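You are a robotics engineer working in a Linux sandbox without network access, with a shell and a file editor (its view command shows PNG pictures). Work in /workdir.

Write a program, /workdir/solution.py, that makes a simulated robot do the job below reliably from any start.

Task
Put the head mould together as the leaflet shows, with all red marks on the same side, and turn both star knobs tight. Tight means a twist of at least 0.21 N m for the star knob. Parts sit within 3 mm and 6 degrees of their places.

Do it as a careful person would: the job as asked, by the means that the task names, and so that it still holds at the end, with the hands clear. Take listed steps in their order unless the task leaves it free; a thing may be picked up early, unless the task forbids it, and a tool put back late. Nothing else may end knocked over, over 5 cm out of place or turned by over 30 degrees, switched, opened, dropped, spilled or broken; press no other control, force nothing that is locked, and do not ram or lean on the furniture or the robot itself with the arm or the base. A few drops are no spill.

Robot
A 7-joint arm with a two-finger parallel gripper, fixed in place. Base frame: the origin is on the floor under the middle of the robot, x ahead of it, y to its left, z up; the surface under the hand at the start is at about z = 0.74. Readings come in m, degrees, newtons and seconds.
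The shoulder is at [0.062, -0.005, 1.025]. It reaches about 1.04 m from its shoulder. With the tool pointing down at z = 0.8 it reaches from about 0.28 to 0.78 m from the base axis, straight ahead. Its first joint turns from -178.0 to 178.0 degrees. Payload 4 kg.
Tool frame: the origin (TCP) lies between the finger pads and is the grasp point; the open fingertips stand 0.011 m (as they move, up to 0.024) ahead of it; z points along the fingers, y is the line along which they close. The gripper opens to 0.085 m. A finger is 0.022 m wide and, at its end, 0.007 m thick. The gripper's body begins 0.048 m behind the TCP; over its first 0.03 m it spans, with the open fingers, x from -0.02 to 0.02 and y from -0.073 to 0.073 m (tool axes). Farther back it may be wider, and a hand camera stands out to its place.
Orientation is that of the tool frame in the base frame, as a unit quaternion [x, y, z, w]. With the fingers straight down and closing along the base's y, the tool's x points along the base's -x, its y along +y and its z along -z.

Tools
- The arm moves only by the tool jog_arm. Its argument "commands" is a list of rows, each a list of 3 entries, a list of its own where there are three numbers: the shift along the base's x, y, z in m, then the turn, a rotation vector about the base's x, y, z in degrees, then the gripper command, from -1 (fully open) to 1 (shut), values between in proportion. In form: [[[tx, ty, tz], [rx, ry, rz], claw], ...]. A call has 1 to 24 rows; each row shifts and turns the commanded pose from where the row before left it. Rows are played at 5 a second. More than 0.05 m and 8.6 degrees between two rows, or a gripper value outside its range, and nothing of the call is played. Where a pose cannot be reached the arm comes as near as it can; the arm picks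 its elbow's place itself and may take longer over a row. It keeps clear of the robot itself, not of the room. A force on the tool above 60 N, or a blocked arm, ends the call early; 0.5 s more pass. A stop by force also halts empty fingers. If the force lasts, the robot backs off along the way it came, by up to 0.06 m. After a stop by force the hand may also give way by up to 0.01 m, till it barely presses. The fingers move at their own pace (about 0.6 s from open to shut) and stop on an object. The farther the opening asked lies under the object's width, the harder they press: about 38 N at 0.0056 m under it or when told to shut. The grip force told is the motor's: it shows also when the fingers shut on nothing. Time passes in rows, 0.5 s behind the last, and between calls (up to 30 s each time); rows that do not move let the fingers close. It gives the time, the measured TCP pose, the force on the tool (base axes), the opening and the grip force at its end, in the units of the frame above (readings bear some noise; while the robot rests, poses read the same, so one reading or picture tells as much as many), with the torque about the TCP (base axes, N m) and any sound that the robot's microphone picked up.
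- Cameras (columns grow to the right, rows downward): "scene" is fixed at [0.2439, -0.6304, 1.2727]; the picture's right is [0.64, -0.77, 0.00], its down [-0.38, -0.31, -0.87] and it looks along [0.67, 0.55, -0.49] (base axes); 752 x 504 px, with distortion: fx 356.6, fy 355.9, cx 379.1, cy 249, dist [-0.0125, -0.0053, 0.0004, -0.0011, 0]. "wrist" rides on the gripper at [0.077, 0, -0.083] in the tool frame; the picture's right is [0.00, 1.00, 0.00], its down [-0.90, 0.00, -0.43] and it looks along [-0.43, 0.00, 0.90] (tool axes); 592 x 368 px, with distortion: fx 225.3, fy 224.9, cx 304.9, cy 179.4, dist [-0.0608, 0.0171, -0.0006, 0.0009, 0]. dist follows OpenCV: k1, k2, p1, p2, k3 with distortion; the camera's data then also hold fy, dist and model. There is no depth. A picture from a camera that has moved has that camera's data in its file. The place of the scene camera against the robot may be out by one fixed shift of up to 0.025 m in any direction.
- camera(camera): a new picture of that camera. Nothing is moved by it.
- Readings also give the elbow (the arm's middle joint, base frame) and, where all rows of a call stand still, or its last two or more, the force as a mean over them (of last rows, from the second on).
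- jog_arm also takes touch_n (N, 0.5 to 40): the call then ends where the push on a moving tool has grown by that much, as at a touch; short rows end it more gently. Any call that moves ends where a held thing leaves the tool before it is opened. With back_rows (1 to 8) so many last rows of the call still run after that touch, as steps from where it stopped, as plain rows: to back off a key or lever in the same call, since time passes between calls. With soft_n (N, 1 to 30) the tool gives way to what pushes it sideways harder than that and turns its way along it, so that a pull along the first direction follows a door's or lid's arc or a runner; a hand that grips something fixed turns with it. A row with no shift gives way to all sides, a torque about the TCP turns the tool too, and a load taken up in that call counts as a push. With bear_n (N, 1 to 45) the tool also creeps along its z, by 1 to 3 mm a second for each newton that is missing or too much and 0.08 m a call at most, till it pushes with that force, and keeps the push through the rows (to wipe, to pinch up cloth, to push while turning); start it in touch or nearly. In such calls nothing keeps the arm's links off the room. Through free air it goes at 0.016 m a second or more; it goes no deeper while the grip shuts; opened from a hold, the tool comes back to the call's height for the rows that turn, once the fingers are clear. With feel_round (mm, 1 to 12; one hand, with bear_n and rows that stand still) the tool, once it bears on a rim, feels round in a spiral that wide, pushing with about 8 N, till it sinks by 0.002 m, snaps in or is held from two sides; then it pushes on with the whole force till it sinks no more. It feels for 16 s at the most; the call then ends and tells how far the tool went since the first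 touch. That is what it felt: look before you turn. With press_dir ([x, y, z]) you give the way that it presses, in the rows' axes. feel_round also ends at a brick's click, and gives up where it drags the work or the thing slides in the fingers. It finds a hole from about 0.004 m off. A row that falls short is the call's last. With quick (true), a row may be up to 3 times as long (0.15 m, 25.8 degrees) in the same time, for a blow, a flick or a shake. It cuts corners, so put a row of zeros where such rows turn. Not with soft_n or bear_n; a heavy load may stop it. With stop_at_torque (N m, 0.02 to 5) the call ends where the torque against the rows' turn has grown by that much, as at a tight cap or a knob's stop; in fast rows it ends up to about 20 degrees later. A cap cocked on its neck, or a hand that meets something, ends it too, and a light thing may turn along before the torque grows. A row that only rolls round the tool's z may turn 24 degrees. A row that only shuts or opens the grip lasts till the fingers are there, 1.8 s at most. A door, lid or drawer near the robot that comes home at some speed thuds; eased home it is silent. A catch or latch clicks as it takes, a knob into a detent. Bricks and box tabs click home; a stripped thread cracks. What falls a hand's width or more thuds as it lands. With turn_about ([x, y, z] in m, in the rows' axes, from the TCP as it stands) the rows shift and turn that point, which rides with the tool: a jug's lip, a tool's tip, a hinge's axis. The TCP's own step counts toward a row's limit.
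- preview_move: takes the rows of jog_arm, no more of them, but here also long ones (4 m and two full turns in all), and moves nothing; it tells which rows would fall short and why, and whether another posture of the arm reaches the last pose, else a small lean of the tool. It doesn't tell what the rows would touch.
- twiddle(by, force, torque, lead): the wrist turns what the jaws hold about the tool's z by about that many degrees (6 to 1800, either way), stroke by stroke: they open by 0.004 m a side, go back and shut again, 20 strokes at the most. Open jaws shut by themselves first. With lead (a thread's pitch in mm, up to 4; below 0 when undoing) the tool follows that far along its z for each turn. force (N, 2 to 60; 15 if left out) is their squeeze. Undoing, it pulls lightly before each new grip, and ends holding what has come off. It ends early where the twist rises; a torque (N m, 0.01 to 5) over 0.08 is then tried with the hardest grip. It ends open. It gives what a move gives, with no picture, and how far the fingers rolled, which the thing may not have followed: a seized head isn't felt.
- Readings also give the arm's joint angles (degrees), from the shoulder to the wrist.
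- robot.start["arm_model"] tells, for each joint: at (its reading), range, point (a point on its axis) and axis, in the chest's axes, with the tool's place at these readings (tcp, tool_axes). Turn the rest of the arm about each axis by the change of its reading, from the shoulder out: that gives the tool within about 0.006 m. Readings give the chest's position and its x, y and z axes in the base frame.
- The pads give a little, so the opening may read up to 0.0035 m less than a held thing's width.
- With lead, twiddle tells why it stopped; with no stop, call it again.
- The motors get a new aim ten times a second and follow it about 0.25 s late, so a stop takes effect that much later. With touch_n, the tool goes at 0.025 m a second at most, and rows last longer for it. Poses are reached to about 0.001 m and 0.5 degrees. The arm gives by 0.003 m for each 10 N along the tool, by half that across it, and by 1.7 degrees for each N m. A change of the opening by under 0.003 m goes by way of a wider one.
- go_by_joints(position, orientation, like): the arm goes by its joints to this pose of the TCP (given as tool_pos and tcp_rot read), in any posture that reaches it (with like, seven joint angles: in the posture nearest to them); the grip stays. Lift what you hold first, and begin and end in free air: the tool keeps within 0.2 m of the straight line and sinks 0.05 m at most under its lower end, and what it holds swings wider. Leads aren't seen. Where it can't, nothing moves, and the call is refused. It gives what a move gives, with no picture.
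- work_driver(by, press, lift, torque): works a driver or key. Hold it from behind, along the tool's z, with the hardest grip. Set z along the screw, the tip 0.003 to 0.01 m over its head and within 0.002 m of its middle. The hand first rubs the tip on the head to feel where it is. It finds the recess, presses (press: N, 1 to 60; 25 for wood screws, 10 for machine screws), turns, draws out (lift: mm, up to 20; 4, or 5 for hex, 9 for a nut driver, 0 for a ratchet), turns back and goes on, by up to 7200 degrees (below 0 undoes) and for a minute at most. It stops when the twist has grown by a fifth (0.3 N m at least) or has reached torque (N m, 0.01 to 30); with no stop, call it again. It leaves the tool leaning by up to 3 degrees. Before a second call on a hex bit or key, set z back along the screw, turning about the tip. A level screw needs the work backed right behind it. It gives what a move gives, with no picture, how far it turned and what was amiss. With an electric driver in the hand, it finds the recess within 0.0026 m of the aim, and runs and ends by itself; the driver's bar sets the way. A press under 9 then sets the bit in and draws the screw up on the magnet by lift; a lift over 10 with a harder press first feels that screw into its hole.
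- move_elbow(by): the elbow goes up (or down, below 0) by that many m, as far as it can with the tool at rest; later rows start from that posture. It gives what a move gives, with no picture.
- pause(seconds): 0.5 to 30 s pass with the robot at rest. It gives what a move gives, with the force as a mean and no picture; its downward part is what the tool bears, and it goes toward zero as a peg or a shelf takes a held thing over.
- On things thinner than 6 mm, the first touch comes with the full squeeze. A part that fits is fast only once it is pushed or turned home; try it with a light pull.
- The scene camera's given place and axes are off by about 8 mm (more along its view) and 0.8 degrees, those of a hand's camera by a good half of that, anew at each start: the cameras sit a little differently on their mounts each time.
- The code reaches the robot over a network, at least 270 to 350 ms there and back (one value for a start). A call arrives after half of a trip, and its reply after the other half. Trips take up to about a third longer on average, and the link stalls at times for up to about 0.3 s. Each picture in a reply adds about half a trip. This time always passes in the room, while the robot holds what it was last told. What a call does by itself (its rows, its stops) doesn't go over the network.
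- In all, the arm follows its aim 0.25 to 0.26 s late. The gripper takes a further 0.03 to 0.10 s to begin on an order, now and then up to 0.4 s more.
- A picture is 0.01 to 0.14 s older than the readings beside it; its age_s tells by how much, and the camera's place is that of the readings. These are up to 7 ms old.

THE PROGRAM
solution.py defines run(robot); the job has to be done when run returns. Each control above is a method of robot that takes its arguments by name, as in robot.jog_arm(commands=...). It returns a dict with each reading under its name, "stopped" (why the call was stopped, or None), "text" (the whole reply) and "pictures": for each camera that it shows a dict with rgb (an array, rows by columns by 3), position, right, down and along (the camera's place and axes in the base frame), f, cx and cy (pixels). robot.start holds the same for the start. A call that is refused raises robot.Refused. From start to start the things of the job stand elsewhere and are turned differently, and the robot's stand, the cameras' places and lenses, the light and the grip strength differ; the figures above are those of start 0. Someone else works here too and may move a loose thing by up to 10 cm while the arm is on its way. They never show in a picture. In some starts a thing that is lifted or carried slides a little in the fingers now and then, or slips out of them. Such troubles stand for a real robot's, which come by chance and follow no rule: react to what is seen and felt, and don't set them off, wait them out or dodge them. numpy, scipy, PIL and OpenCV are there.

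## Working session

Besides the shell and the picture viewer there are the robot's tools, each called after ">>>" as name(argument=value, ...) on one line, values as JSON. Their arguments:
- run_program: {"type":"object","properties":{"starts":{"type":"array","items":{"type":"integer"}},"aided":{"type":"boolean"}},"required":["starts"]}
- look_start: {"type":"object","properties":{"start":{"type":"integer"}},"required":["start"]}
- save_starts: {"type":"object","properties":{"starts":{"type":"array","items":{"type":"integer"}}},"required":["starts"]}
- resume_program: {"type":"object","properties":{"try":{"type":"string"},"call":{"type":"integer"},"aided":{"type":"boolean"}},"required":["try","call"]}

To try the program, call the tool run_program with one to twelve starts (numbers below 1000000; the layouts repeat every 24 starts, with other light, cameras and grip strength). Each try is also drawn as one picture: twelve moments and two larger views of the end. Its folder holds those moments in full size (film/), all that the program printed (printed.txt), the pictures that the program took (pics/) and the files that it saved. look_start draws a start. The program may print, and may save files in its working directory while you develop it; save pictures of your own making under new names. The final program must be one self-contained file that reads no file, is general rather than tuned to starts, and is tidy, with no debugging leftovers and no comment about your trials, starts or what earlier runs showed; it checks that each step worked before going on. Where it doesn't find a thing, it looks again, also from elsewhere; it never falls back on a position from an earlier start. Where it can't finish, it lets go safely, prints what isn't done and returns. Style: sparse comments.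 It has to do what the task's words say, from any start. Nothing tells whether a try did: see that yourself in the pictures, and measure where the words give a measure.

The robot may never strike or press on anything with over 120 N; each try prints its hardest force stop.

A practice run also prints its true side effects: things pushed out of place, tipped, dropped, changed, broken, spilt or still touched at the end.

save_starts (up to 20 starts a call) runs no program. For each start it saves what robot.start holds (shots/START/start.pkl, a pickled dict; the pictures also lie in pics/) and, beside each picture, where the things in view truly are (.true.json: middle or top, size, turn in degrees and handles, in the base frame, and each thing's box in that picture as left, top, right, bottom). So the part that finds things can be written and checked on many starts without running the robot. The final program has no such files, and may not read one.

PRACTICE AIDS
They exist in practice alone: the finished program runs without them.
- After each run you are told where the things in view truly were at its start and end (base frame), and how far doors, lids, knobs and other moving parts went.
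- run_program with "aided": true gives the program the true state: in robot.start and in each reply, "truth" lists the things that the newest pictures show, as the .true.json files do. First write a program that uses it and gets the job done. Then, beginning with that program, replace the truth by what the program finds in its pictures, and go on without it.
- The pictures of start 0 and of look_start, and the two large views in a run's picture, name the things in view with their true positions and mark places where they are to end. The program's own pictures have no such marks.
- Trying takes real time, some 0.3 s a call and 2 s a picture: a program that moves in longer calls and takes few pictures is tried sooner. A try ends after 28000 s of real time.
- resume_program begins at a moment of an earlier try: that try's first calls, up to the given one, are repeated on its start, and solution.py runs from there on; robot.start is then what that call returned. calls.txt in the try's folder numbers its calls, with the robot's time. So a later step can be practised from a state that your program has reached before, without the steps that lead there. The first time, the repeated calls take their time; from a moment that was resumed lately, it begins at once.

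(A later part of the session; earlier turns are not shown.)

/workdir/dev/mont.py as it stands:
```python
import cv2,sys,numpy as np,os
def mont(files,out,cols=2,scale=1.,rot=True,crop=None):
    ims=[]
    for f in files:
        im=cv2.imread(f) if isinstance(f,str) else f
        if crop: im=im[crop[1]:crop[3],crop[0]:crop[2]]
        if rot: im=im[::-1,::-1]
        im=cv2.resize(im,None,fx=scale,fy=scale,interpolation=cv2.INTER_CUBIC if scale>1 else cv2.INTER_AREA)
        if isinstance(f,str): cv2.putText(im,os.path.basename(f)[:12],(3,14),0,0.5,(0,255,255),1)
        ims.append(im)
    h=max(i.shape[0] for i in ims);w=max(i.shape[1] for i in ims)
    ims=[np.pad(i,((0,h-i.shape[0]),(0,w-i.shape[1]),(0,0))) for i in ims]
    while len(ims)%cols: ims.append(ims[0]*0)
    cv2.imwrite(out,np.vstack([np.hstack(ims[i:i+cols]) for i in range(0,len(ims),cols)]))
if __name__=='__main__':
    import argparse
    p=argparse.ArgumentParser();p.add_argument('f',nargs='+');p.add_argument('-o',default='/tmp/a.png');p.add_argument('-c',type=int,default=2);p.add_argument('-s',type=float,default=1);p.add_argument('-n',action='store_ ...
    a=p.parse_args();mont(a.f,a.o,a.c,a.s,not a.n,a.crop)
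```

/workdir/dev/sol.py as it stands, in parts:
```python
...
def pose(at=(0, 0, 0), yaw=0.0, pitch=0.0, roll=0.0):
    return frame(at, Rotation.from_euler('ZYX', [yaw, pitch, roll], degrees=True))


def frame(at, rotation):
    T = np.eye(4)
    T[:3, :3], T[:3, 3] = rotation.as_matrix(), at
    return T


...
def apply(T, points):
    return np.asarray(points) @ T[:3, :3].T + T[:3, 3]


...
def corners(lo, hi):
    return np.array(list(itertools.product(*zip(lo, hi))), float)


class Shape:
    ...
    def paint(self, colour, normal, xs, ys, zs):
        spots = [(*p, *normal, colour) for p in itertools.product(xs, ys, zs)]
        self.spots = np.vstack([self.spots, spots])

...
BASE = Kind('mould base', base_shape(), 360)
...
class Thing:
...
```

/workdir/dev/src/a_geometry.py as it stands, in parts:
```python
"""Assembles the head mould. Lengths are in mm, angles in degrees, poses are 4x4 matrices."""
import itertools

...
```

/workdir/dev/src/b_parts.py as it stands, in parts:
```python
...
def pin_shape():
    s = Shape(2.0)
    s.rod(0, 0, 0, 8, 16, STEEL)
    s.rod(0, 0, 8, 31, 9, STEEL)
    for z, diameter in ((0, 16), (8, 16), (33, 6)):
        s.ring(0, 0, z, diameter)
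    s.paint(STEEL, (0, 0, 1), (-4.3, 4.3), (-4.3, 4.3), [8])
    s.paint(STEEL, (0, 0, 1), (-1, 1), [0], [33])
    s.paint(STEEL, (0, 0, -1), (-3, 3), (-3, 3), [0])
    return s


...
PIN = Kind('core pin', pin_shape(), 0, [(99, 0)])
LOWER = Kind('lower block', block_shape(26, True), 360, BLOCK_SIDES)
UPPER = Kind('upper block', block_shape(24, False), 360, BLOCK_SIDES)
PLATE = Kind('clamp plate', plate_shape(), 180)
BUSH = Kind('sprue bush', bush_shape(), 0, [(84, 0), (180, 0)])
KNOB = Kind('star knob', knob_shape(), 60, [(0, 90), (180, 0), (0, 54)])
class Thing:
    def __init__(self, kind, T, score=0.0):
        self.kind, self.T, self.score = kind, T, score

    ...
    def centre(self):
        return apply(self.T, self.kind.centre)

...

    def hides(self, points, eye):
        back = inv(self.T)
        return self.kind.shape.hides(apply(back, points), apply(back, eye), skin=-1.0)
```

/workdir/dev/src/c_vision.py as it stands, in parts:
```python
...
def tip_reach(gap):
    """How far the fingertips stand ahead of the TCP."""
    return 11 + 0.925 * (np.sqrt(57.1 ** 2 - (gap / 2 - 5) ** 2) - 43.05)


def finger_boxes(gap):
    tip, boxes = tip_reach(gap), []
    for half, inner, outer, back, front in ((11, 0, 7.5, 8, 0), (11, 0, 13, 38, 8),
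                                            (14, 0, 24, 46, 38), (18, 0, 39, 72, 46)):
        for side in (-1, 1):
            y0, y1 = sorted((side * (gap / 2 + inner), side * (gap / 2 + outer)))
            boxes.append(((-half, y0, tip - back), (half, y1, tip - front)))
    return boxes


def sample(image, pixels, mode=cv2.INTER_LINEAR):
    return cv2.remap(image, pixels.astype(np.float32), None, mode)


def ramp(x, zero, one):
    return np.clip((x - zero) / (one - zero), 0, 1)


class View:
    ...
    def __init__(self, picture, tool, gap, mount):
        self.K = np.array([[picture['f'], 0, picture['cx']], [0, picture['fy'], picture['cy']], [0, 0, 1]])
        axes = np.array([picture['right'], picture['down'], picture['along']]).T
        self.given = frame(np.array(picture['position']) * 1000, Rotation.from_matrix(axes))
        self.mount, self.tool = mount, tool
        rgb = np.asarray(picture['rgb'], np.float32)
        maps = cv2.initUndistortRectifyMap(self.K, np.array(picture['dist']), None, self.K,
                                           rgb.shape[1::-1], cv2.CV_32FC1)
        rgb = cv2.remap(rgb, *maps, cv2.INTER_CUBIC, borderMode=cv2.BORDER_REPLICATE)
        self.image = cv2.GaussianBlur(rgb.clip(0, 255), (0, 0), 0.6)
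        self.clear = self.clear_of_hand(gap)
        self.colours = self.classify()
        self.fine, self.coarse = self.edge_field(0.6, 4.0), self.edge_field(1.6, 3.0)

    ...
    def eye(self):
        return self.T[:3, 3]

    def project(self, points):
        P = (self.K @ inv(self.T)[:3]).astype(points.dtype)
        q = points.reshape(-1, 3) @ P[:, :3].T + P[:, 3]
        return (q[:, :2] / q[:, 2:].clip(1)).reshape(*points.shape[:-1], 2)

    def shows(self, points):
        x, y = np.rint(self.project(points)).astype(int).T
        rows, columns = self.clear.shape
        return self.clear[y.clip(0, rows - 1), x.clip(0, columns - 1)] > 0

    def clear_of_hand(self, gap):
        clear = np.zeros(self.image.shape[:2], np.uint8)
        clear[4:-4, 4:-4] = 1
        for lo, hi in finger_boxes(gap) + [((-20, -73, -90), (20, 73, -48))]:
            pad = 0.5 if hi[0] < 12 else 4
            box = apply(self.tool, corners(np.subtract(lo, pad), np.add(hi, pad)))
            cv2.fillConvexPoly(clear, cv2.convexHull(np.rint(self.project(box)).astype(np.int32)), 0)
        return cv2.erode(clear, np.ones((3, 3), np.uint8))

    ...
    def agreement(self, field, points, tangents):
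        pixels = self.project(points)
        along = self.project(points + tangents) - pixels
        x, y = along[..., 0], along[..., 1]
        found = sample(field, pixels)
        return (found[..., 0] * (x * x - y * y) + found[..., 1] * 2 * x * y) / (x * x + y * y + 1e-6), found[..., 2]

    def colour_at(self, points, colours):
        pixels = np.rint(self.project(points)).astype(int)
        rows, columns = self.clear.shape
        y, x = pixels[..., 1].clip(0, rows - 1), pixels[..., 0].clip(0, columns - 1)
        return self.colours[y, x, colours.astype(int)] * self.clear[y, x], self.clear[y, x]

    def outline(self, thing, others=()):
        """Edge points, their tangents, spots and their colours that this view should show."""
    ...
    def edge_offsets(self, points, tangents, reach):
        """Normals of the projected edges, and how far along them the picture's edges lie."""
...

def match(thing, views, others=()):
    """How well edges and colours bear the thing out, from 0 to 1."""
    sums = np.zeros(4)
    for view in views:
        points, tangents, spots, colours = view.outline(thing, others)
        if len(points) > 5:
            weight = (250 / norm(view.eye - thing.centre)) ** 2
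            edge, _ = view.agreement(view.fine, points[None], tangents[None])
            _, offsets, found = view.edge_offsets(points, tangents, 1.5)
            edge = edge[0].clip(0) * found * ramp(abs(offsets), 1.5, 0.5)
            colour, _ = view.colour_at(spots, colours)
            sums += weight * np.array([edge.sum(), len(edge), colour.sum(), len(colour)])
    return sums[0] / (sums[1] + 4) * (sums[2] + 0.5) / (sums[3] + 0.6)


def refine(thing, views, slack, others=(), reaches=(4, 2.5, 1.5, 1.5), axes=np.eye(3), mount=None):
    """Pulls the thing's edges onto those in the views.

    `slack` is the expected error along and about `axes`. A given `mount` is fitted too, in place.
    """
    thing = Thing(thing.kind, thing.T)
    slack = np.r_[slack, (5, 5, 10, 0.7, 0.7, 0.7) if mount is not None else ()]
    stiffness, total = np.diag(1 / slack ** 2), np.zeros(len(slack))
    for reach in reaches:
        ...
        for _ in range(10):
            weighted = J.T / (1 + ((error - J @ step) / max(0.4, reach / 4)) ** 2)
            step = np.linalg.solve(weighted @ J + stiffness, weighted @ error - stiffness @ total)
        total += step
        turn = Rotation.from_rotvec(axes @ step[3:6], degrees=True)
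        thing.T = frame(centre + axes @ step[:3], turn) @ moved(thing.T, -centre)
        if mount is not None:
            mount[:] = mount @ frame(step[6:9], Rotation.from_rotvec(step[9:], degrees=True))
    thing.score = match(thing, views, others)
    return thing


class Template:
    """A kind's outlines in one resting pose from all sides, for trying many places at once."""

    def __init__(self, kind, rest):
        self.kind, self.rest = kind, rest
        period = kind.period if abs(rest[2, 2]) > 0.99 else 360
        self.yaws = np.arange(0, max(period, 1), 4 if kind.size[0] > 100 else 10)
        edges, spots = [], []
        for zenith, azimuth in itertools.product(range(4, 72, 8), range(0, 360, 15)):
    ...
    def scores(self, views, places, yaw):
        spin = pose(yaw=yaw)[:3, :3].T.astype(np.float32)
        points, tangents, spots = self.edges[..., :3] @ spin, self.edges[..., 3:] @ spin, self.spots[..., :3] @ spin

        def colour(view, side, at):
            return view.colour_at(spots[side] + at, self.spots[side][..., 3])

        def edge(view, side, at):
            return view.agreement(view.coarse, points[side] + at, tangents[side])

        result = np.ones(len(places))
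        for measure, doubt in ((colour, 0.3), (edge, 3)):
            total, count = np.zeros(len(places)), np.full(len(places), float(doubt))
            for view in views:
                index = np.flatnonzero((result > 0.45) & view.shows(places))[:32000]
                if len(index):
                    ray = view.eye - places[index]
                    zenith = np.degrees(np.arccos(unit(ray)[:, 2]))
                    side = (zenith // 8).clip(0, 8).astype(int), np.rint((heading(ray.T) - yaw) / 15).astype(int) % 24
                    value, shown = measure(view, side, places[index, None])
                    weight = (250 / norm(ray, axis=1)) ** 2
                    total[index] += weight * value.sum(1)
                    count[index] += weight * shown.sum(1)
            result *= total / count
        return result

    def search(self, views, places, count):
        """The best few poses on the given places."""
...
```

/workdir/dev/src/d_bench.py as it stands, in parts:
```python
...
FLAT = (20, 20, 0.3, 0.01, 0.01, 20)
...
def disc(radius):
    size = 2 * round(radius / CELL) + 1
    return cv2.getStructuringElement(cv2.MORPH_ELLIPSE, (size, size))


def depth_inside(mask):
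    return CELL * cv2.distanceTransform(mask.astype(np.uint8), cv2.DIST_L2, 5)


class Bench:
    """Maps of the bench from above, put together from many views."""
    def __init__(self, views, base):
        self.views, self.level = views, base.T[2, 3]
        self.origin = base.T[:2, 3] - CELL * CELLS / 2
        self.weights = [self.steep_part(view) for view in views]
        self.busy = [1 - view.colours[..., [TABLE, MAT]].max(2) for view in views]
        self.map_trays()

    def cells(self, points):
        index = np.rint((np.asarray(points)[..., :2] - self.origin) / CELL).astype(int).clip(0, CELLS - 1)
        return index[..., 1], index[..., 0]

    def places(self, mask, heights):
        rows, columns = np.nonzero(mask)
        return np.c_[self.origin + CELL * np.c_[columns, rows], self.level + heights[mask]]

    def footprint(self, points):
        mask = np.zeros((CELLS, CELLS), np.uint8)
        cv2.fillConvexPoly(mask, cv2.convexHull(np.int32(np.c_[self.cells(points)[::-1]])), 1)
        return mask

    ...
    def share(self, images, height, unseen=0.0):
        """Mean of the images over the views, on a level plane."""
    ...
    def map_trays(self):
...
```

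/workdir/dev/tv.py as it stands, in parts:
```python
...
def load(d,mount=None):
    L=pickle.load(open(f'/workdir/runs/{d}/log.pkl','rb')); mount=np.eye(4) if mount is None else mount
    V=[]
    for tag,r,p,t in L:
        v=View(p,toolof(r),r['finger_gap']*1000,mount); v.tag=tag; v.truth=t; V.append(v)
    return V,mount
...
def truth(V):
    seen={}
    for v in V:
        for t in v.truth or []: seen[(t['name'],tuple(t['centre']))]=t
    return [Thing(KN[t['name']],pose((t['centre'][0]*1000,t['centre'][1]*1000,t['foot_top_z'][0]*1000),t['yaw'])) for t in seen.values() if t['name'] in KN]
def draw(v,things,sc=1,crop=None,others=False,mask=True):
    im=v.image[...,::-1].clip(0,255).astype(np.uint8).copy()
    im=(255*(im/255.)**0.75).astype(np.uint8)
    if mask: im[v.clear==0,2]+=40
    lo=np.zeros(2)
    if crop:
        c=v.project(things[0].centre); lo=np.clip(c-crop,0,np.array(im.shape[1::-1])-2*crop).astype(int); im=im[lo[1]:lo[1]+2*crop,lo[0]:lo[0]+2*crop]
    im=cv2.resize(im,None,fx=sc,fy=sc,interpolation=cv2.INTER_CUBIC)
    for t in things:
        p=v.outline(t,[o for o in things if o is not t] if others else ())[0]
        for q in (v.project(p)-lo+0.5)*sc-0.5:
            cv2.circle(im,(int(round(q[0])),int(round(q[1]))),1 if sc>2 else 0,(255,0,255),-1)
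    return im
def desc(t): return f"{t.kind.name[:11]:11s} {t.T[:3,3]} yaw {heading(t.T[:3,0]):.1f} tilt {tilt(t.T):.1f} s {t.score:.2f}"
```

View /tmp/a.png

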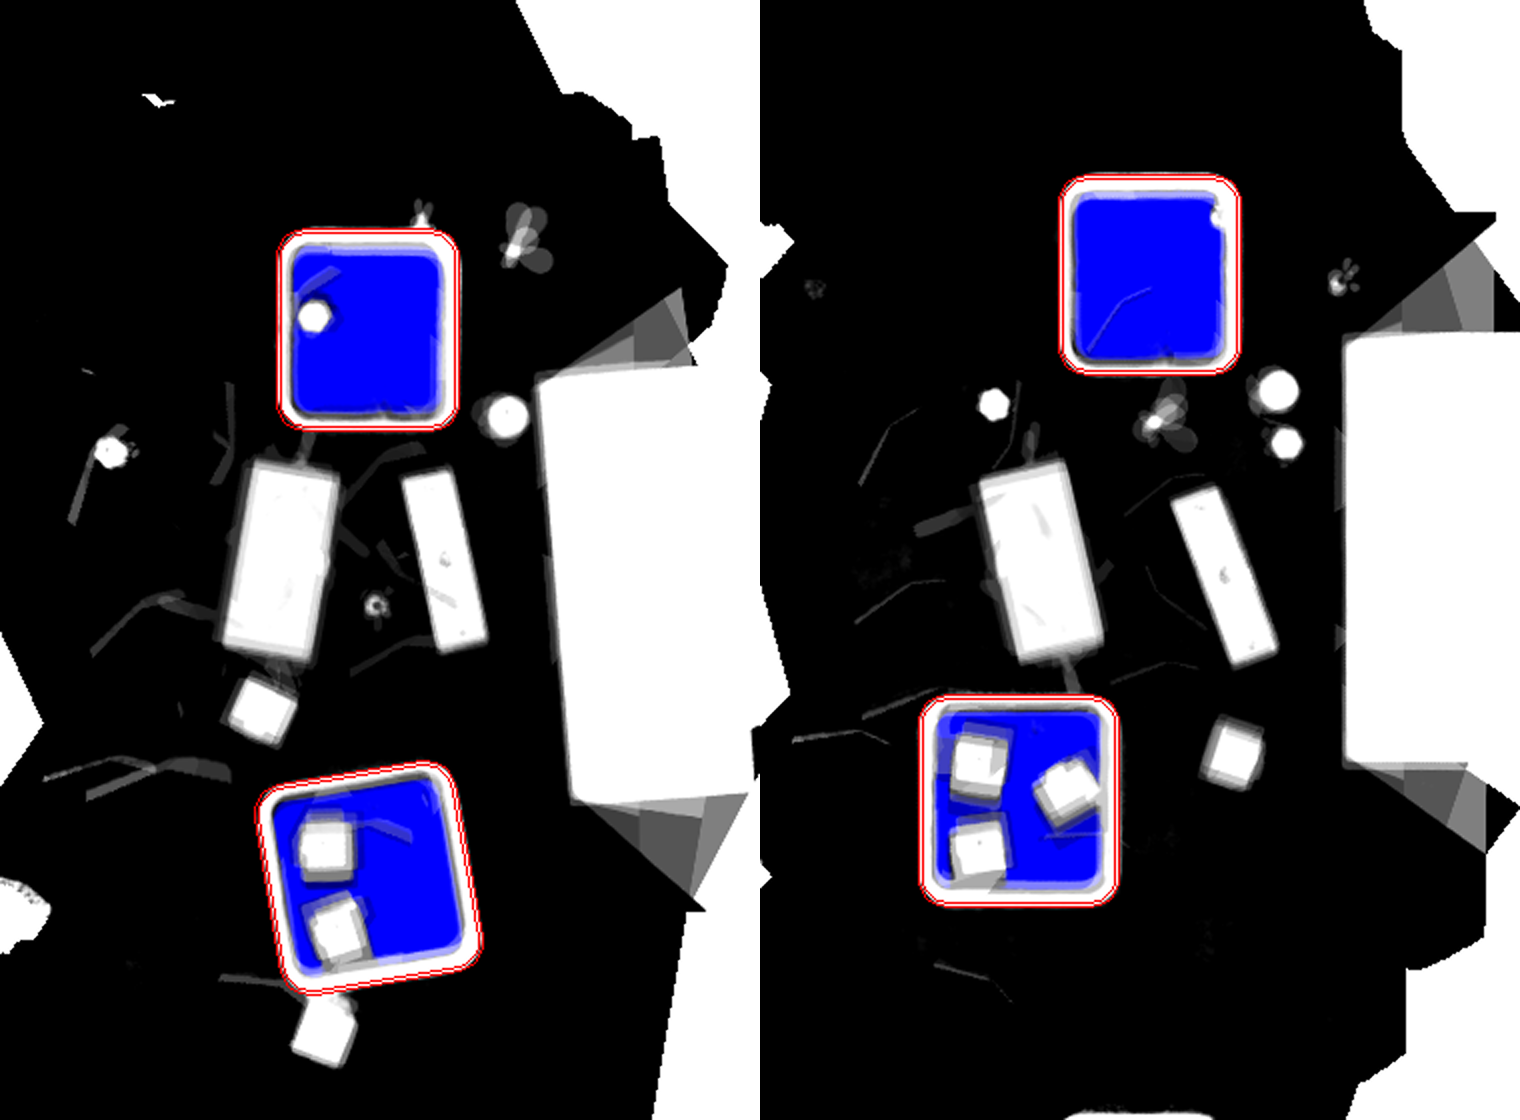

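```bash
cd /workdir/dev; cat > /tmp/t.py <<'E'
from tv import *
P=pickle.load(open('P8b.pkl','rb')); mount=frame([P['hx'],P['hy'],P['hz']],Rotation.from_rotvec([P['hrx'],P['hry'],P['hrz']],degrees=True)); print(mount[:3,3])
pickle.dump(mount,open('m8.pkl','wb'))
ims=[]
for d in ('007_start8','009_start8'):
    V,_=load(d,mount); print([v.tag for v in V])
    ims+=[draw(v,[Thing(BASE,pose((490.67,47.79,740),-159.33))]) for v in V if v.tag=='over']
    if d[2]=='7': ims.append(draw(V[0],[]))
print(len(ims))
mont([ims[i] for i in (5,0,2,7,8,9)],'/tmp/a.png',3,1.,True)
E
./py /tmp/t.py
```

```text
[2.18 1.09 1.3 ]
['pre', 'open', 'grip', 'lift', 'over', 'seat', 'after', 'pre', 'open', 'grip', 'lift', 'over', 'seat', 'after', 'pre', 'open', 'grip', 'lift', 'over', 'seat', 'after', 'pre', 'open', 'grip', 'lift', 'over', 'seat', 'after', 'pre', 'open', 'grip', 'lift', 'over', 'seat', 'after']
['pre', 'open', 'grip', 'lift', 'over', 'seat', 'after', 'pre', 'open', 'grip', 'lift', 'over', 'seat', 'after', 'pre', 'open', 'grip', 'lift', 'over', 'seat', 'after', 'pre', 'open', 'grip', 'lift', 'over', 'seat', 'after', 'pre', 'open', 'grip', 'lift', 'over', 'seat']
11
```

View /tmp/a.png

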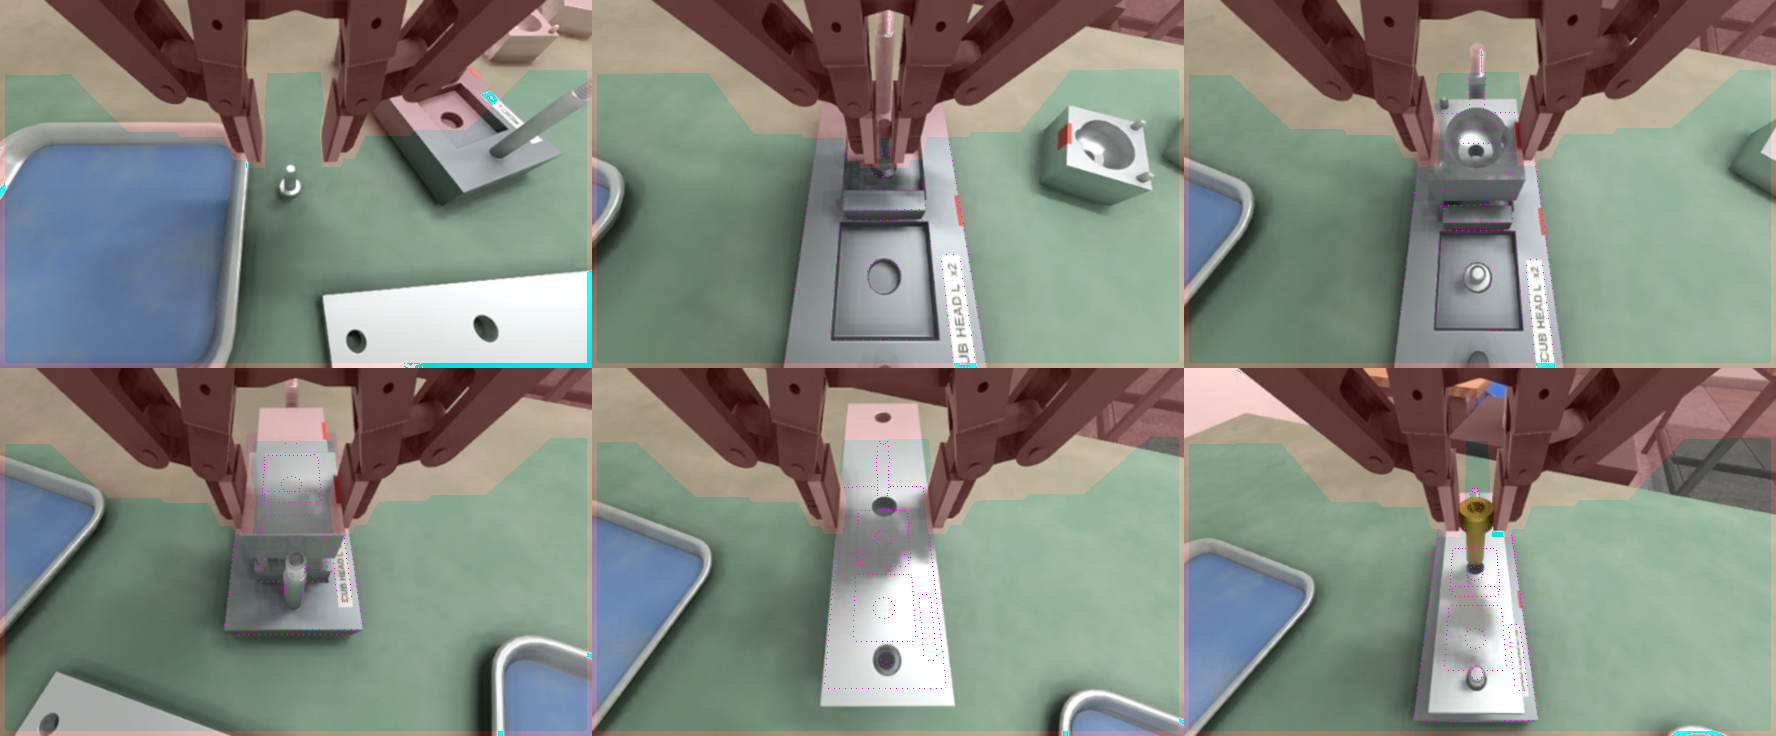

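```bash
cd /workdir/dev; python3 - <<'E'
import re
s=open('src/c_vision.py').read()
a=s.index('def finger_boxes'); b=s.index('def sample')
s=s[:a]+'''def finger_pieces(gap):
    """The fingers and their links as convex pieces in the tool frame, each between two rectangles."""
    tip, h = tip_reach(gap), gap / 2
    pieces = [((11, h, h + 7.5, tip), (11, h, h + 9, tip - 8)),
              ((11, h, h + 11, tip - 8), (11, h, h + 14, tip - 38)),
              ((20, h + 1, h + 15, tip - 38), (20, 6, 22, -82)),
              ((15, h + 8, h + 20, tip - 38), (15, h + 8, h + 35, tip - 46)),
              ((15, h + 8, h + 35, tip - 46), (17, 20, 73, -85))]
    return [np.array([(x * half, side * y, z) for half, inner, outer, z in piece
                      for x in (-1, 1) for y in (inner, outer)]) for piece in pieces for side in (-1, 1)]


'''+s[b:]
a=s.index('        for lo, hi in finger_boxes'); b=s.index('        return cv2.erode')
s=s[:a]+'''        for piece in finger_pieces(gap) + [corners((-38, -42, -85), (38, 42, -74))]:
            pixels = np.rint(self.project(apply(self.tool, piece))).astype(np.int32)
            cv2.fillConvexPoly(clear, cv2.convexHull(pixels), 0)
'''+s[b:]
s=s.replace('''        self.clear = self.clear_of_hand(gap)
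        self.colours''','''        self.prepare()

    def prepare(self):
        self.clear = self.clear_of_hand()
        self.colours''').replace('def clear_of_hand(self, gap)','def clear_of_hand(self)').replace('finger_pieces(gap) + [','finger_pieces(self.gap) + [').replace('self.mount, self.tool = mount, tool','self.mount, self.tool, self.gap = mount, tool, gap')
open('src/c_vision.py','w').write(s)
s=open('tv.py').read().replace("im[v.clear==0,2]+=40","im[v.clear==0,2]=np.minimum(im[v.clear==0,2],215)+40")
open('tv.py','w').write(s)
E
cat > /tmp/t.py <<'E'
from tv import *
ims=[]
V,_=load('007_start8',pickle.load(open('m8.pkl','rb'))); ims+=[draw(V[4],[]),draw(V[18],[])]
for s in (3,11):
    V,_=load(f'012_start{s}',pickle.load(open(f'/tmp/cal{s}.pkl','rb'))[0]); ims.append(draw(V[7],[]))
mont([i[190:] for i in ims],'/tmp/a.png',2,1.3,True)
E
./py /tmp/t.py
```

```text
(no output)
```

View /tmp/a.png

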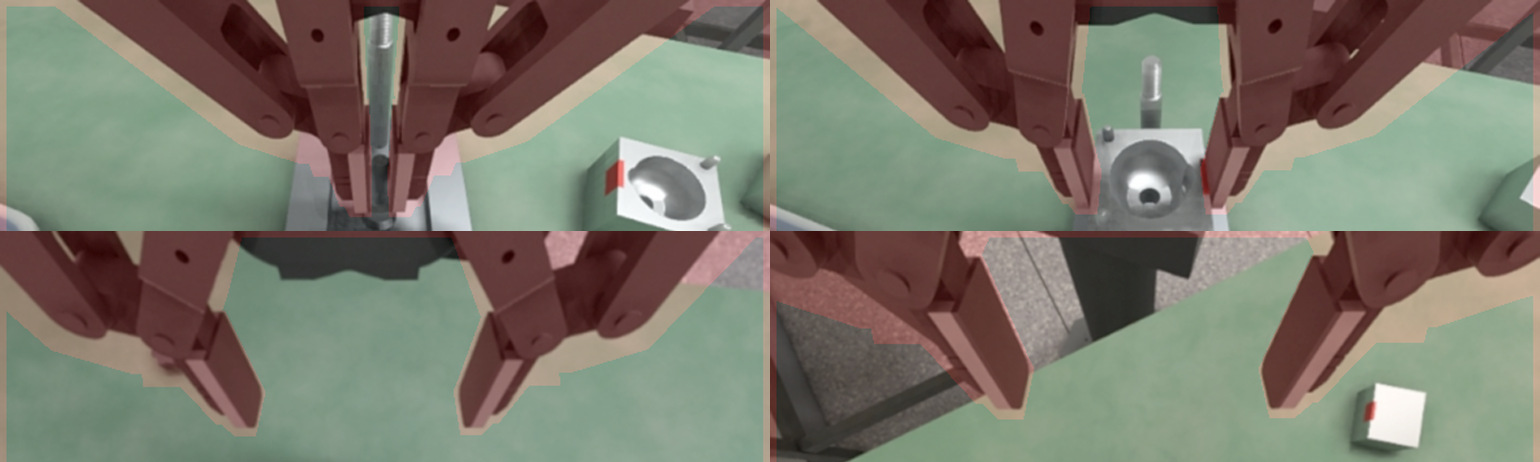

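```bash
cd /workdir/dev; python3 - <<'E'
s=open('src/c_vision.py').read()
s=s.replace('(38, 42, -74)','(38, 42, -65)')
a=s.index('def match'); b=s.index('def refine')
s=s[:a]+'''def judge(thing, views, others=()):
    """Scores from 0 to 1 how well edges and colours bear the thing out."""
    sums = np.zeros(5)
    for view in views:
        points, tangents, spots, colours = view.outline(thing, others)
        if len(points) > 5:
            weight = (250 / norm(view.eye - thing.centre)) ** 2
            edge, _ = view.agreement(view.fine, points[None], tangents[None])
            _, offsets, found = view.edge_offsets(points, tangents, 1.5)
            edge = edge[0].clip(0) * found * ramp(abs(offsets), 1.5, 0.5)
            colour, _ = view.colour_at(spots, colours)
            sums += weight * np.array([edge.sum(), len(edge), colour.sum(), len(colour), 1])
    thing.score = sums[0] / (sums[1] + 4) * (sums[2] + 0.5) / (sums[3] + 0.6)
    thing.evidence = (thing.score - 0.2) * thing.kind.shape.spacing * sums[1] / (sums[4] + 1e-6)
    return thing


'''+s[b:]
s=s.replace('''    thing.score = match(thing, views, others)
    return thing
''','''    return judge(thing, views, others)
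''')
s=s.replace("class Template:","@functools.cache\ndef template(kind, way):\n    return Template(kind, kind.rests[way])\n\n\nclass Template:")
open('src/c_vision.py','w').write(s)
s=open('src/b_parts.py').read()
s=s.replace("self.kind, self.T, self.score = kind, T, score","self.kind, self.T, self.score, self.evidence = kind, T, score, 0.0")
open('src/b_parts.py','w').write(s)
s=open('src/a_geometry.py').read()
s=s.replace("import itertools","import functools\nimport itertools")
open('src/a_geometry.py','w').write(s)
s=open('src/d_bench.py').read()
s=s.replace('''        self.map_trays()
''','''        self.map_trays()
        self.covered = self.share(self.busy, 9, unseen=1)
        self.bulky = cv2.morphologyEx(np.uint8(self.covered > 0.8), cv2.MORPH_OPEN, disc(60)) > 0
''')
s+='''
    def candidates(self, kind, way, zone):
        rest = template(kind, way)
        narrowest = np.ptp(apply(rest.rest, kind.points), axis=0)[:2].min()
        zone = zone & ~self.bulky & (depth_inside(self.covered > 0.4) > max(0, narrowest / 2 - 11))
        if narrowest > 22:
            zone = zone & (np.indices(zone.shape).sum(0) % 2 == 0)
        slack = FLAT if way == 0 else (20, 20, 1, 2, 2, 20)
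        return [refine(thing, self.views, slack, reaches=(3, 2, 1.5))
                for thing in rest.search(self.views, self.places(zone, self.floor), 7)]
'''
open('src/d_bench.py','w').write(s)
E
cat > /tmp/t.py <<'E'
from tv import *
for s in (2,3,5,7,10,11,12,19):
    m,T=pickle.load(open(f'/tmp/cal{s}.pkl','rb')); V,mount=load(f'012_start{s}',m); tr=truth(V); b=Thing(BASE,T)
    B=Bench(V,b); zone=B.footprint(b.points)==0; print('==',s)
    for k in (PLATE,LOWER,UPPER,KNOB,BUSH,PIN):
        t0=time.time(); c=B.candidates(k,0,zone); out=[]
        for x in sorted(c,key=lambda x:-x.score):
            t=min(tr,key=lambda t:norm(t.centre[:2]-x.centre[:2])); d=norm(t.centre[:2]-x.centre[:2])
            out.append(f"{'OK' if t.kind is k and d<2.5 else t.kind.name[:3] if d<30 else '--'} {x.score:.2f}/{x.evidence:.0f}")
        print(k.name[:5],f'{time.time()-t0:.1f}s',' '.join(out))
E
./py /tmp/t.py
```

```text
== 2
clamp 2.4s cla 0.43/119 cla 0.41/109 cla 0.40/107 -- 0.38/89 -- 0.35/82 -- 0.32/62 -- 0.29/54
lower 1.8s OK 0.70/213 OK 0.70/195 upp 0.41/86 upp 0.40/75 low 0.18/-9 low 0.10/-39 upp 0.09/-44
upper 1.6s low 0.70/133 low 0.69/122 OK 0.68/124 OK 0.61/104 low 0.23/8 upp 0.18/-5 -- 0.12/-19
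star  1.2s OK 0.56/67 OK 0.53/65 -- 0.15/-8 -- 0.11/-18
sprue 0.3s OK 0.58/63
core  1.1s OK 0.58/47 -- 0.40/29 -- 0.39/27 OK 0.38/20 -- 0.26/9 -- 0.24/5 -- 0.22/2
== 3
clamp 2.8s OK 0.78/299 cla 0.42/111 cla 0.40/103 cla 0.37/84 -- 0.35/77 -- 0.30/55 -- 0.28/43
lower 2.0s OK 0.70/205 OK 0.63/189 upp 0.43/88 upp 0.37/72 low 0.17/-12 low 0.17/-14 upp 0.11/-39
upper 1.9s OK 0.64/113 OK 0.63/116 low 0.60/107 low 0.49/85 low 0.18/-5 low 0.17/-7 low 0.15/-13
star  0.9s OK 0.40/44 OK 0.37/29 -- 0.26/6 -- 0.14/-12 -- 0.09/-23
sprue 0.3s OK 0.55/69
core  0.9s OK 0.61/55 -- 0.30/15 -- 0.25/7 -- 0.24/6 -- 0.23/3 -- 0.22/2 -- 0.21/2
== 5
clamp 2.5s OK 0.85/345 cla 0.51/159 cla 0.49/155 cla 0.47/136 cla 0.42/120 -- 0.41/102 -- 0.37/92
lower 2.0s OK 0.64/184 OK 0.58/146 upp 0.43/92 upp 0.42/95 low 0.20/1 low 0.09/-48 cla 0.08/-42
upper 1.6s OK 0.70/133 OK 0.70/138 low 0.62/110 low 0.52/81 upp 0.16/-13 low 0.14/-13 cla 0.12/-19
star  0.8s OK 0.51/68 OK 0.48/51 -- 0.07/-23
sprue 0.2s OK 0.58/74
core  0.7s OK 0.50/44 OK 0.49/40 -- 0.31/15 -- 0.29/13 -- 0.26/9 -- 0.26/8 -- 0.24/6
== 7
clamp 1.9s OK 0.84/260 cla 0.48/114 cla 0.44/100 cla 0.41/86 cla 0.41/85 -- 0.37/71 -- 0.37/69
lower 1.7s OK 0.64/191 OK 0.62/141 upp 0.40/83 upp 0.40/81 low 0.15/-21 upp 0.14/-28 low 0.11/-40
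upper 1.4s OK 0.65/119 OK 0.63/112 low 0.57/83 low 0.55/98 upp 0.18/-5 upp 0.17/-8 -- 0.13/-12
star  0.6s OK 0.46/51 OK 0.43/51 -- 0.10/-16 -- 0.10/-17
sprue 0.2s OK 0.59/67
core  0.6s OK 0.55/44 OK 0.53/39 -- 0.28/12 -- 0.25/8 -- 0.25/5 -- 0.24/6 -- 0.22/3
== 10
clamp 1.6s cla 0.45/129 cla 0.41/107 -- 0.40/99 cla 0.39/98 -- 0.36/83 -- 0.36/82 -- 0.33/66
lower 1.2s OK 0.70/249 OK 0.66/155 upp 0.51/171 upp 0.42/91 upp 0.15/-28 low 0.13/-23 low 0.08/-59
upper 1.1s OK 0.76/196 OK 0.69/126 low 0.69/154 low 0.64/98 upp 0.30/34 upp 0.23/9 -- 0.09/-25
star  0.7s OK 0.53/70 OK 0.48/58 -- 0.15/-10 -- 0.11/-18
sprue 0.2s OK 0.64/62
core  0.6s OK 0.59/50 OK 0.56/44 -- 0.28/12 -- 0.28/10 -- 0.26/9 -- 0.25/7 -- 0.17/-4
== 11
clamp 1.2s cla 0.47/182 cla 0.47/184 -- 0.45/166 -- 0.43/160 -- 0.36/94 -- 0.28/53 -- 0.15/-31
lower 1.1s OK 0.70/155 OK 0.68/264 upp 0.45/110 upp 0.38/69 low 0.09/-33 -- 0.08/-57 upp 0.07/-55
upper 1.2s OK 0.72/146 OK 0.65/111 low 0.65/157 low 0.56/75 upp 0.22/5 low 0.17/-10 -- 0.11/-25
star  0.9s OK 0.46/52 OK 0.41/45 -- 0.10/-19 -- 0.08/-24
sprue 0.2s OK 0.57/62
core  0.8s OK 0.58/53 OK 0.46/33 -- 0.25/7 -- 0.24/6 -- 0.21/2 -- 0.21/1 low 0.20/-1
== 12
clamp 1.7s OK 0.84/332 cla 0.48/143 cla 0.44/123 cla 0.43/118 -- 0.40/105 -- 0.39/96 cla 0.22/8
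lower 1.6s OK 0.67/170 OK 0.64/151 upp 0.45/103 upp 0.39/89 low 0.22/6 -- 0.12/-24 low 0.09/-37
upper 1.5s OK 0.69/138 OK 0.65/139 low 0.62/98 low 0.55/82 low 0.17/-8 low 0.13/-17 low 0.10/-23
star  0.9s OK 0.51/59 OK 0.42/48 -- 0.16/-9 -- 0.11/-20 -- 0.11/-20
sprue 0.2s OK 0.56/53
core  0.6s OK 0.53/48 OK 0.43/34 -- 0.29/10 -- 0.25/7 -- 0.20/-0 -- 0.19/-1 -- 0.06/-18
== 19
clamp 1.8s cla 0.49/163 cla 0.47/146 -- 0.45/137 cla 0.43/145 -- 0.41/132 -- 0.25/33 -- 0.05/-86
lower 1.7s OK 0.68/176 OK 0.66/225 upp 0.50/103 upp 0.47/121 low 0.19/-5 low 0.11/-26 -- 0.11/-41
upper 1.4s OK 0.77/166 OK 0.74/123 low 0.60/125 low 0.59/96 low 0.23/9 -- 0.20/0 -- 0.19/-2
star  1.0s OK 0.54/80 OK 0.41/40 -- 0.14/-12 -- 0.12/-17 -- 0.08/-20
sprue 0.1s OK 0.60/71
core  0.5s OK 0.59/48 OK 0.57/53 -- 0.30/12 -- 0.28/13 -- 0.28/9 -- 0.27/10 -- 0.26/9
```

```bash
cd /workdir/dev; cat > /tmp/t2.py <<'E'
from tv import *
ims=[]
for s in (2,3):
    m,T=pickle.load(open(f'/tmp/cal{s}.pkl','rb')); V,mount=load(f'012_start{s}',m); tr=truth(V); b=Thing(BASE,T)
    B=Bench(V,b); zone=B.footprint(b.points)==0
    c=sorted(B.candidates(PIN,0,zone),key=lambda x:-x.score)
    c=c[1:4] if s==2 else c[:2]+[refine(t,V,FLAT) for t in tr if t.kind is PIN and t.T[1,3]<-300]
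    for x in c:
        print(desc(x)); vs=sorted([v for v in V if v.shows(x.centre[None])[0]],key=lambda v:norm(v.eye-x.centre))[:7]
        row=[draw(v,[x],4,28) for v in vs]; print([round(float(judge(Thing(PIN,x.T),[v]).score),2) for v in vs]); ims+=row+[row[0]*0]*(7-len(row))
mont(ims,'/tmp/a.png',7,1,True)
E
./py /tmp/t2.py
```

```text
core pin    [527.79 694.17 739.99] yaw 0.0 tilt 0.0 s 0.40
[0.4]
core pin    [527.7  682.39 739.99] yaw 0.0 tilt 0.0 s 0.39
[0.39]
core pin    [ 430.07 -230.92  740.05] yaw -0.0 tilt 0.0 s 0.38
[0.48, 0.44, 0.28, 0.13, 0.3]
core pin    [619.09 -21.06 739.87] yaw 0.3 tilt 0.0 s 0.61
[0.65, 0.57, 0.59, 0.58, 0.46, 0.53, 0.49]
core pin    [693.31 553.   740.03] yaw 0.0 tilt 0.0 s 0.30
[0.29, 0.24]
core pin    [ 664.27 -402.61  740.16] yaw 100.0 tilt 0.0 s 0.27
[0.19, 0.41, 0.15, 0.2, 0.09]
```

View /tmp/a.png

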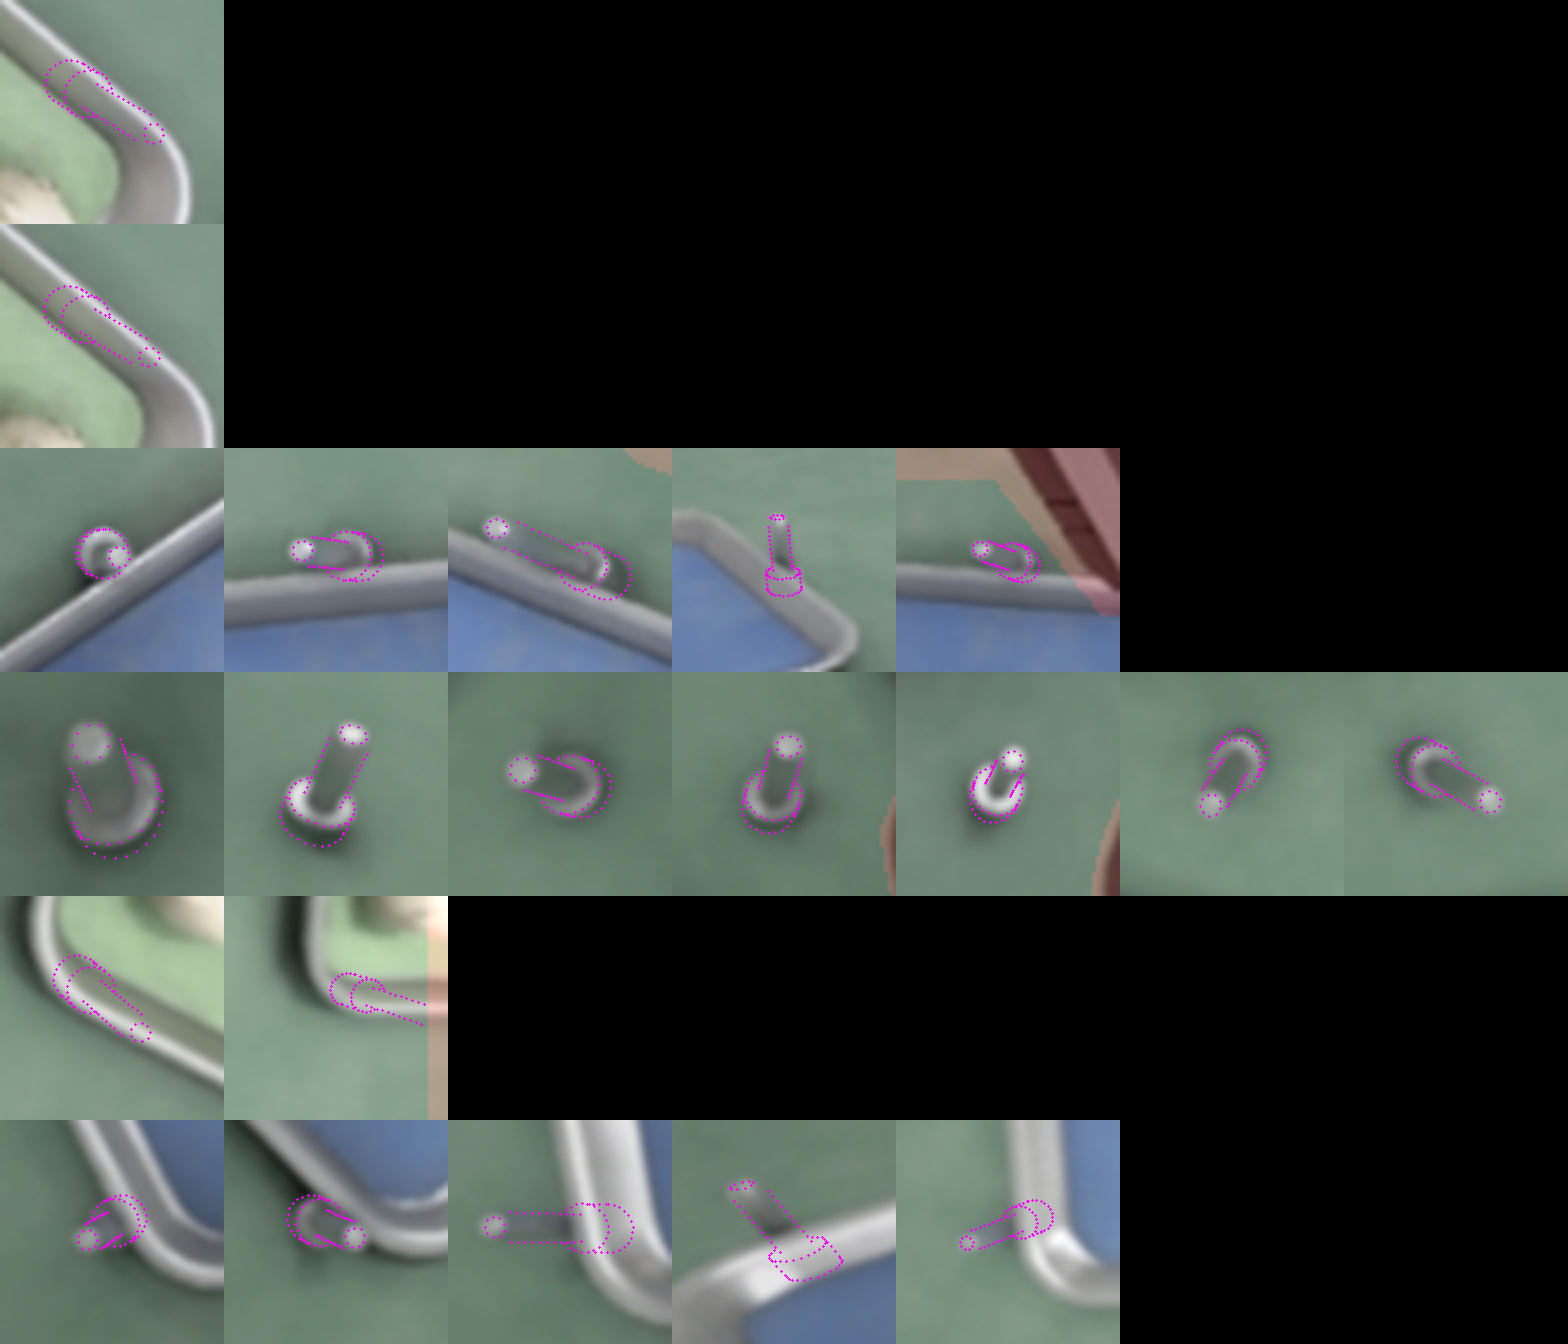

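```bash
cd /workdir/dev; python3 - <<'E'
s=open('src/c_vision.py').read()
s=s.replace('''            _, offsets, found = view.edge_offsets(points, tangents, 1.5)
            edge = edge[0].clip(0) * found * ramp(abs(offsets), 1.5, 0.5)
''','''            normals, offsets, found = view.edge_offsets(points, tangents, 1.5)
            rarity = 1 / (((normals @ normals.T) ** 8).mean(1) + 0.1)
            edge = edge[0].clip(0) * found * ramp(abs(offsets), 1.5, 0.5) * rarity / rarity.mean()
''')
s=s.replace("thing.score = sums[0] / (sums[1] + 4) * (sums[2] + 0.5) / (sums[3] + 0.6)","thing.score = sums[0] / (sums[1] + 10) * (sums[2] + 0.5) / (sums[3] + 0.6)")
s=s.replace("((colour, 0.3), (edge, 3))","((colour, 0.3), (edge, 10))")
open('src/c_vision.py','w').write(s)
s=open('src/b_parts.py').read()
s=s.replace("((0, 16), (8, 16), (33, 6))","((0, 16), (8, 16), (33, 6), (33, 6.3), (33, 6.6))")
s=s.replace("s.paint(STEEL, (0, 0, 1), (-1, 1), [0], [33])","s.paint(STEEL, (0, 0, 1), (-1, 1), (-1, 1), [33])")
open('src/b_parts.py','w').write(s)
s=open('src/d_bench.py').read()
s=s.replace("(depth_inside(self.covered > 0.4) > max(0, narrowest / 2 - 11))","(self.girth > max(0, narrowest / 2 - 11))")
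s=s.replace("        self.bulky =","        self.girth = depth_inside(cv2.morphologyEx(np.uint8(self.covered > 0.4), cv2.MORPH_CLOSE, disc(8)))\n        self.bulky =")
s=s.replace("refine(thing, self.views, slack, reaches","refine(thing, self.views, slack, [self], reaches").replace("self.floor), 7)","self.floor), 10)")
s=s.replace("    def candidates(","""    def hides(self, points, eye):
        hidden = np.zeros(len(points), bool)
        for height in (9, 12, 15.5):
            part = (self.level + height - points[:, 2]) / (eye[2] - points[:, 2])
            hidden |= (part > 0) & (self.relief[self.cells(points + part[:, None] * (eye - points))] > height)
        return hidden

    def candidates(""")
open('src/d_bench.py','w').write(s)
E
sed -i "s/' '.join(out))/' '.join(out[:5]))/" /tmp/t.py; cp /tmp/t.py tdet.py; ./py /tmp/t.py
```

```text
== 2
clamp 2.4s OK 0.85/341 cla 0.34/73 -- 0.29/46 cla 0.28/43 cla 0.28/42
lower 1.8s OK 0.70/210 OK 0.69/190 upp 0.37/69 upp 0.35/56 low 0.16/-14
upper 1.4s low 0.67/126 low 0.67/117 OK 0.67/120 OK 0.58/97 upp 0.22/5
star  0.8s OK 0.54/65 OK 0.52/64 -- 0.14/-11 -- 0.11/-19
sprue 0.2s OK 0.55/59
core  0.8s OK 0.61/66 OK 0.52/40 -- 0.23/5 -- 0.21/3 -- 0.19/-2
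== 3
clamp 2.2s OK 0.79/303 cla 0.29/48 cla 0.28/40 cla 0.25/23 -- 0.25/22
lower 2.1s OK 0.68/201 OK 0.62/186 upp 0.38/64 upp 0.33/54 low 0.15/-19
upper 2.1s OK 0.65/104 OK 0.61/110 low 0.58/102 low 0.46/77 low 0.19/-2
star  1.0s OK 0.40/43 OK 0.38/30 -- 0.18/-2 -- 0.14/-13 -- 0.09/-23
sprue 0.2s OK 0.51/61
core  1.1s OK 0.66/78 -- 0.20/-1 -- 0.18/-4 low 0.16/-5 -- 0.16/-6
== 5
clamp 3.4s OK 0.84/337 cla 0.35/79 cla 0.35/80 cla 0.31/58 cla 0.28/41
lower 2.9s OK 0.62/176 OK 0.57/142 upp 0.38/72 upp 0.37/73 low 0.18/-7
upper 2.5s OK 0.70/131 OK 0.68/133 low 0.60/106 low 0.51/77 low 0.23/7
star  0.9s OK 0.51/67 OK 0.48/50 -- 0.07/-22
sprue 0.3s OK 0.56/70
core  1.2s OK 0.57/68 OK 0.50/51 -- 0.20/0 -- 0.17/-5 -- 0.17/-5
== 7
clamp 2.4s OK 0.81/251 cla 0.34/56 cla 0.31/44 cla 0.27/30 cla 0.27/29
lower 2.0s OK 0.64/188 OK 0.61/138 upp 0.37/62 upp 0.35/61 upp 0.15/-24
upper 1.8s OK 0.68/105 OK 0.60/106 low 0.55/78 low 0.54/93 upp 0.18/-6
star  0.7s OK 0.44/47 OK 0.43/52 -- 0.10/-16 -- 0.10/-17
sprue 0.2s OK 0.58/65
core  0.7s OK 0.60/59 OK 0.59/63 low 0.24/6 -- 0.18/-2 -- 0.18/-4
== 10
clamp 3.0s OK 0.84/327 cla 0.32/63 -- 0.28/39 cla 0.28/38 -- 0.26/30
lower 2.5s OK 0.70/246 OK 0.65/150 upp 0.43/124 upp 0.37/72 upp 0.12/-40
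upper 2.1s OK 0.72/178 OK 0.67/121 low 0.66/147 low 0.62/95 upp 0.23/8
star  0.9s OK 0.53/69 OK 0.47/55 -- 0.14/-12
sprue 0.2s OK 0.59/55
core  1.0s OK 0.62/68 OK 0.58/55 -- 0.21/1 -- 0.20/0 -- 0.18/-3
== 11
clamp 2.9s OK 0.89/467 cla 0.36/111 -- 0.33/81 cla 0.31/76 cla 0.31/74
lower 1.5s OK 0.70/154 OK 0.67/256 upp 0.40/86 upp 0.36/59 low 0.11/-33
upper 1.1s OK 0.70/141 OK 0.65/111 low 0.60/142 low 0.54/71 upp 0.19/-1
star  0.6s OK 0.45/48 OK 0.41/45 -- 0.10/-20 -- 0.07/-25
sprue 0.2s OK 0.54/58
core  0.8s OK 0.62/74 OK 0.50/47 low 0.23/6 -- 0.17/-5 -- 0.17/-4
== 12
clamp 1.7s OK 0.81/316 cla 0.33/68 cla 0.30/50 cla 0.28/43 -- 0.27/36
lower 1.8s OK 0.66/166 OK 0.63/147 upp 0.40/84 upp 0.34/63 low 0.20/-1
upper 1.5s OK 0.68/134 OK 0.63/132 low 0.60/94 low 0.52/77 low 0.17/-9
star  0.8s OK 0.50/57 OK 0.42/46 -- 0.15/-10 -- 0.11/-21 -- 0.11/-21
sprue 0.1s OK 0.53/49
core  0.7s OK 0.58/71 OK 0.50/56 -- 0.19/-1 -- 0.19/-2 -- 0.18/-3
== 19
clamp 2.8s OK 0.90/441 cla 0.36/95 -- 0.35/80 cla 0.35/92 cla 0.33/71
lower 2.0s OK 0.67/172 OK 0.65/221 upp 0.44/84 upp 0.42/97 low 0.17/-15
upper 1.5s OK 0.76/162 OK 0.72/119 low 0.57/116 low 0.55/88 low 0.21/3
star  0.9s OK 0.53/76 OK 0.41/39 -- 0.14/-12 -- 0.11/-18 -- 0.07/-22
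sprue 0.2s OK 0.56/64
core  0.8s OK 0.61/74 OK 0.60/63 -- 0.20/1 -- 0.19/-1 -- 0.18/-3
```

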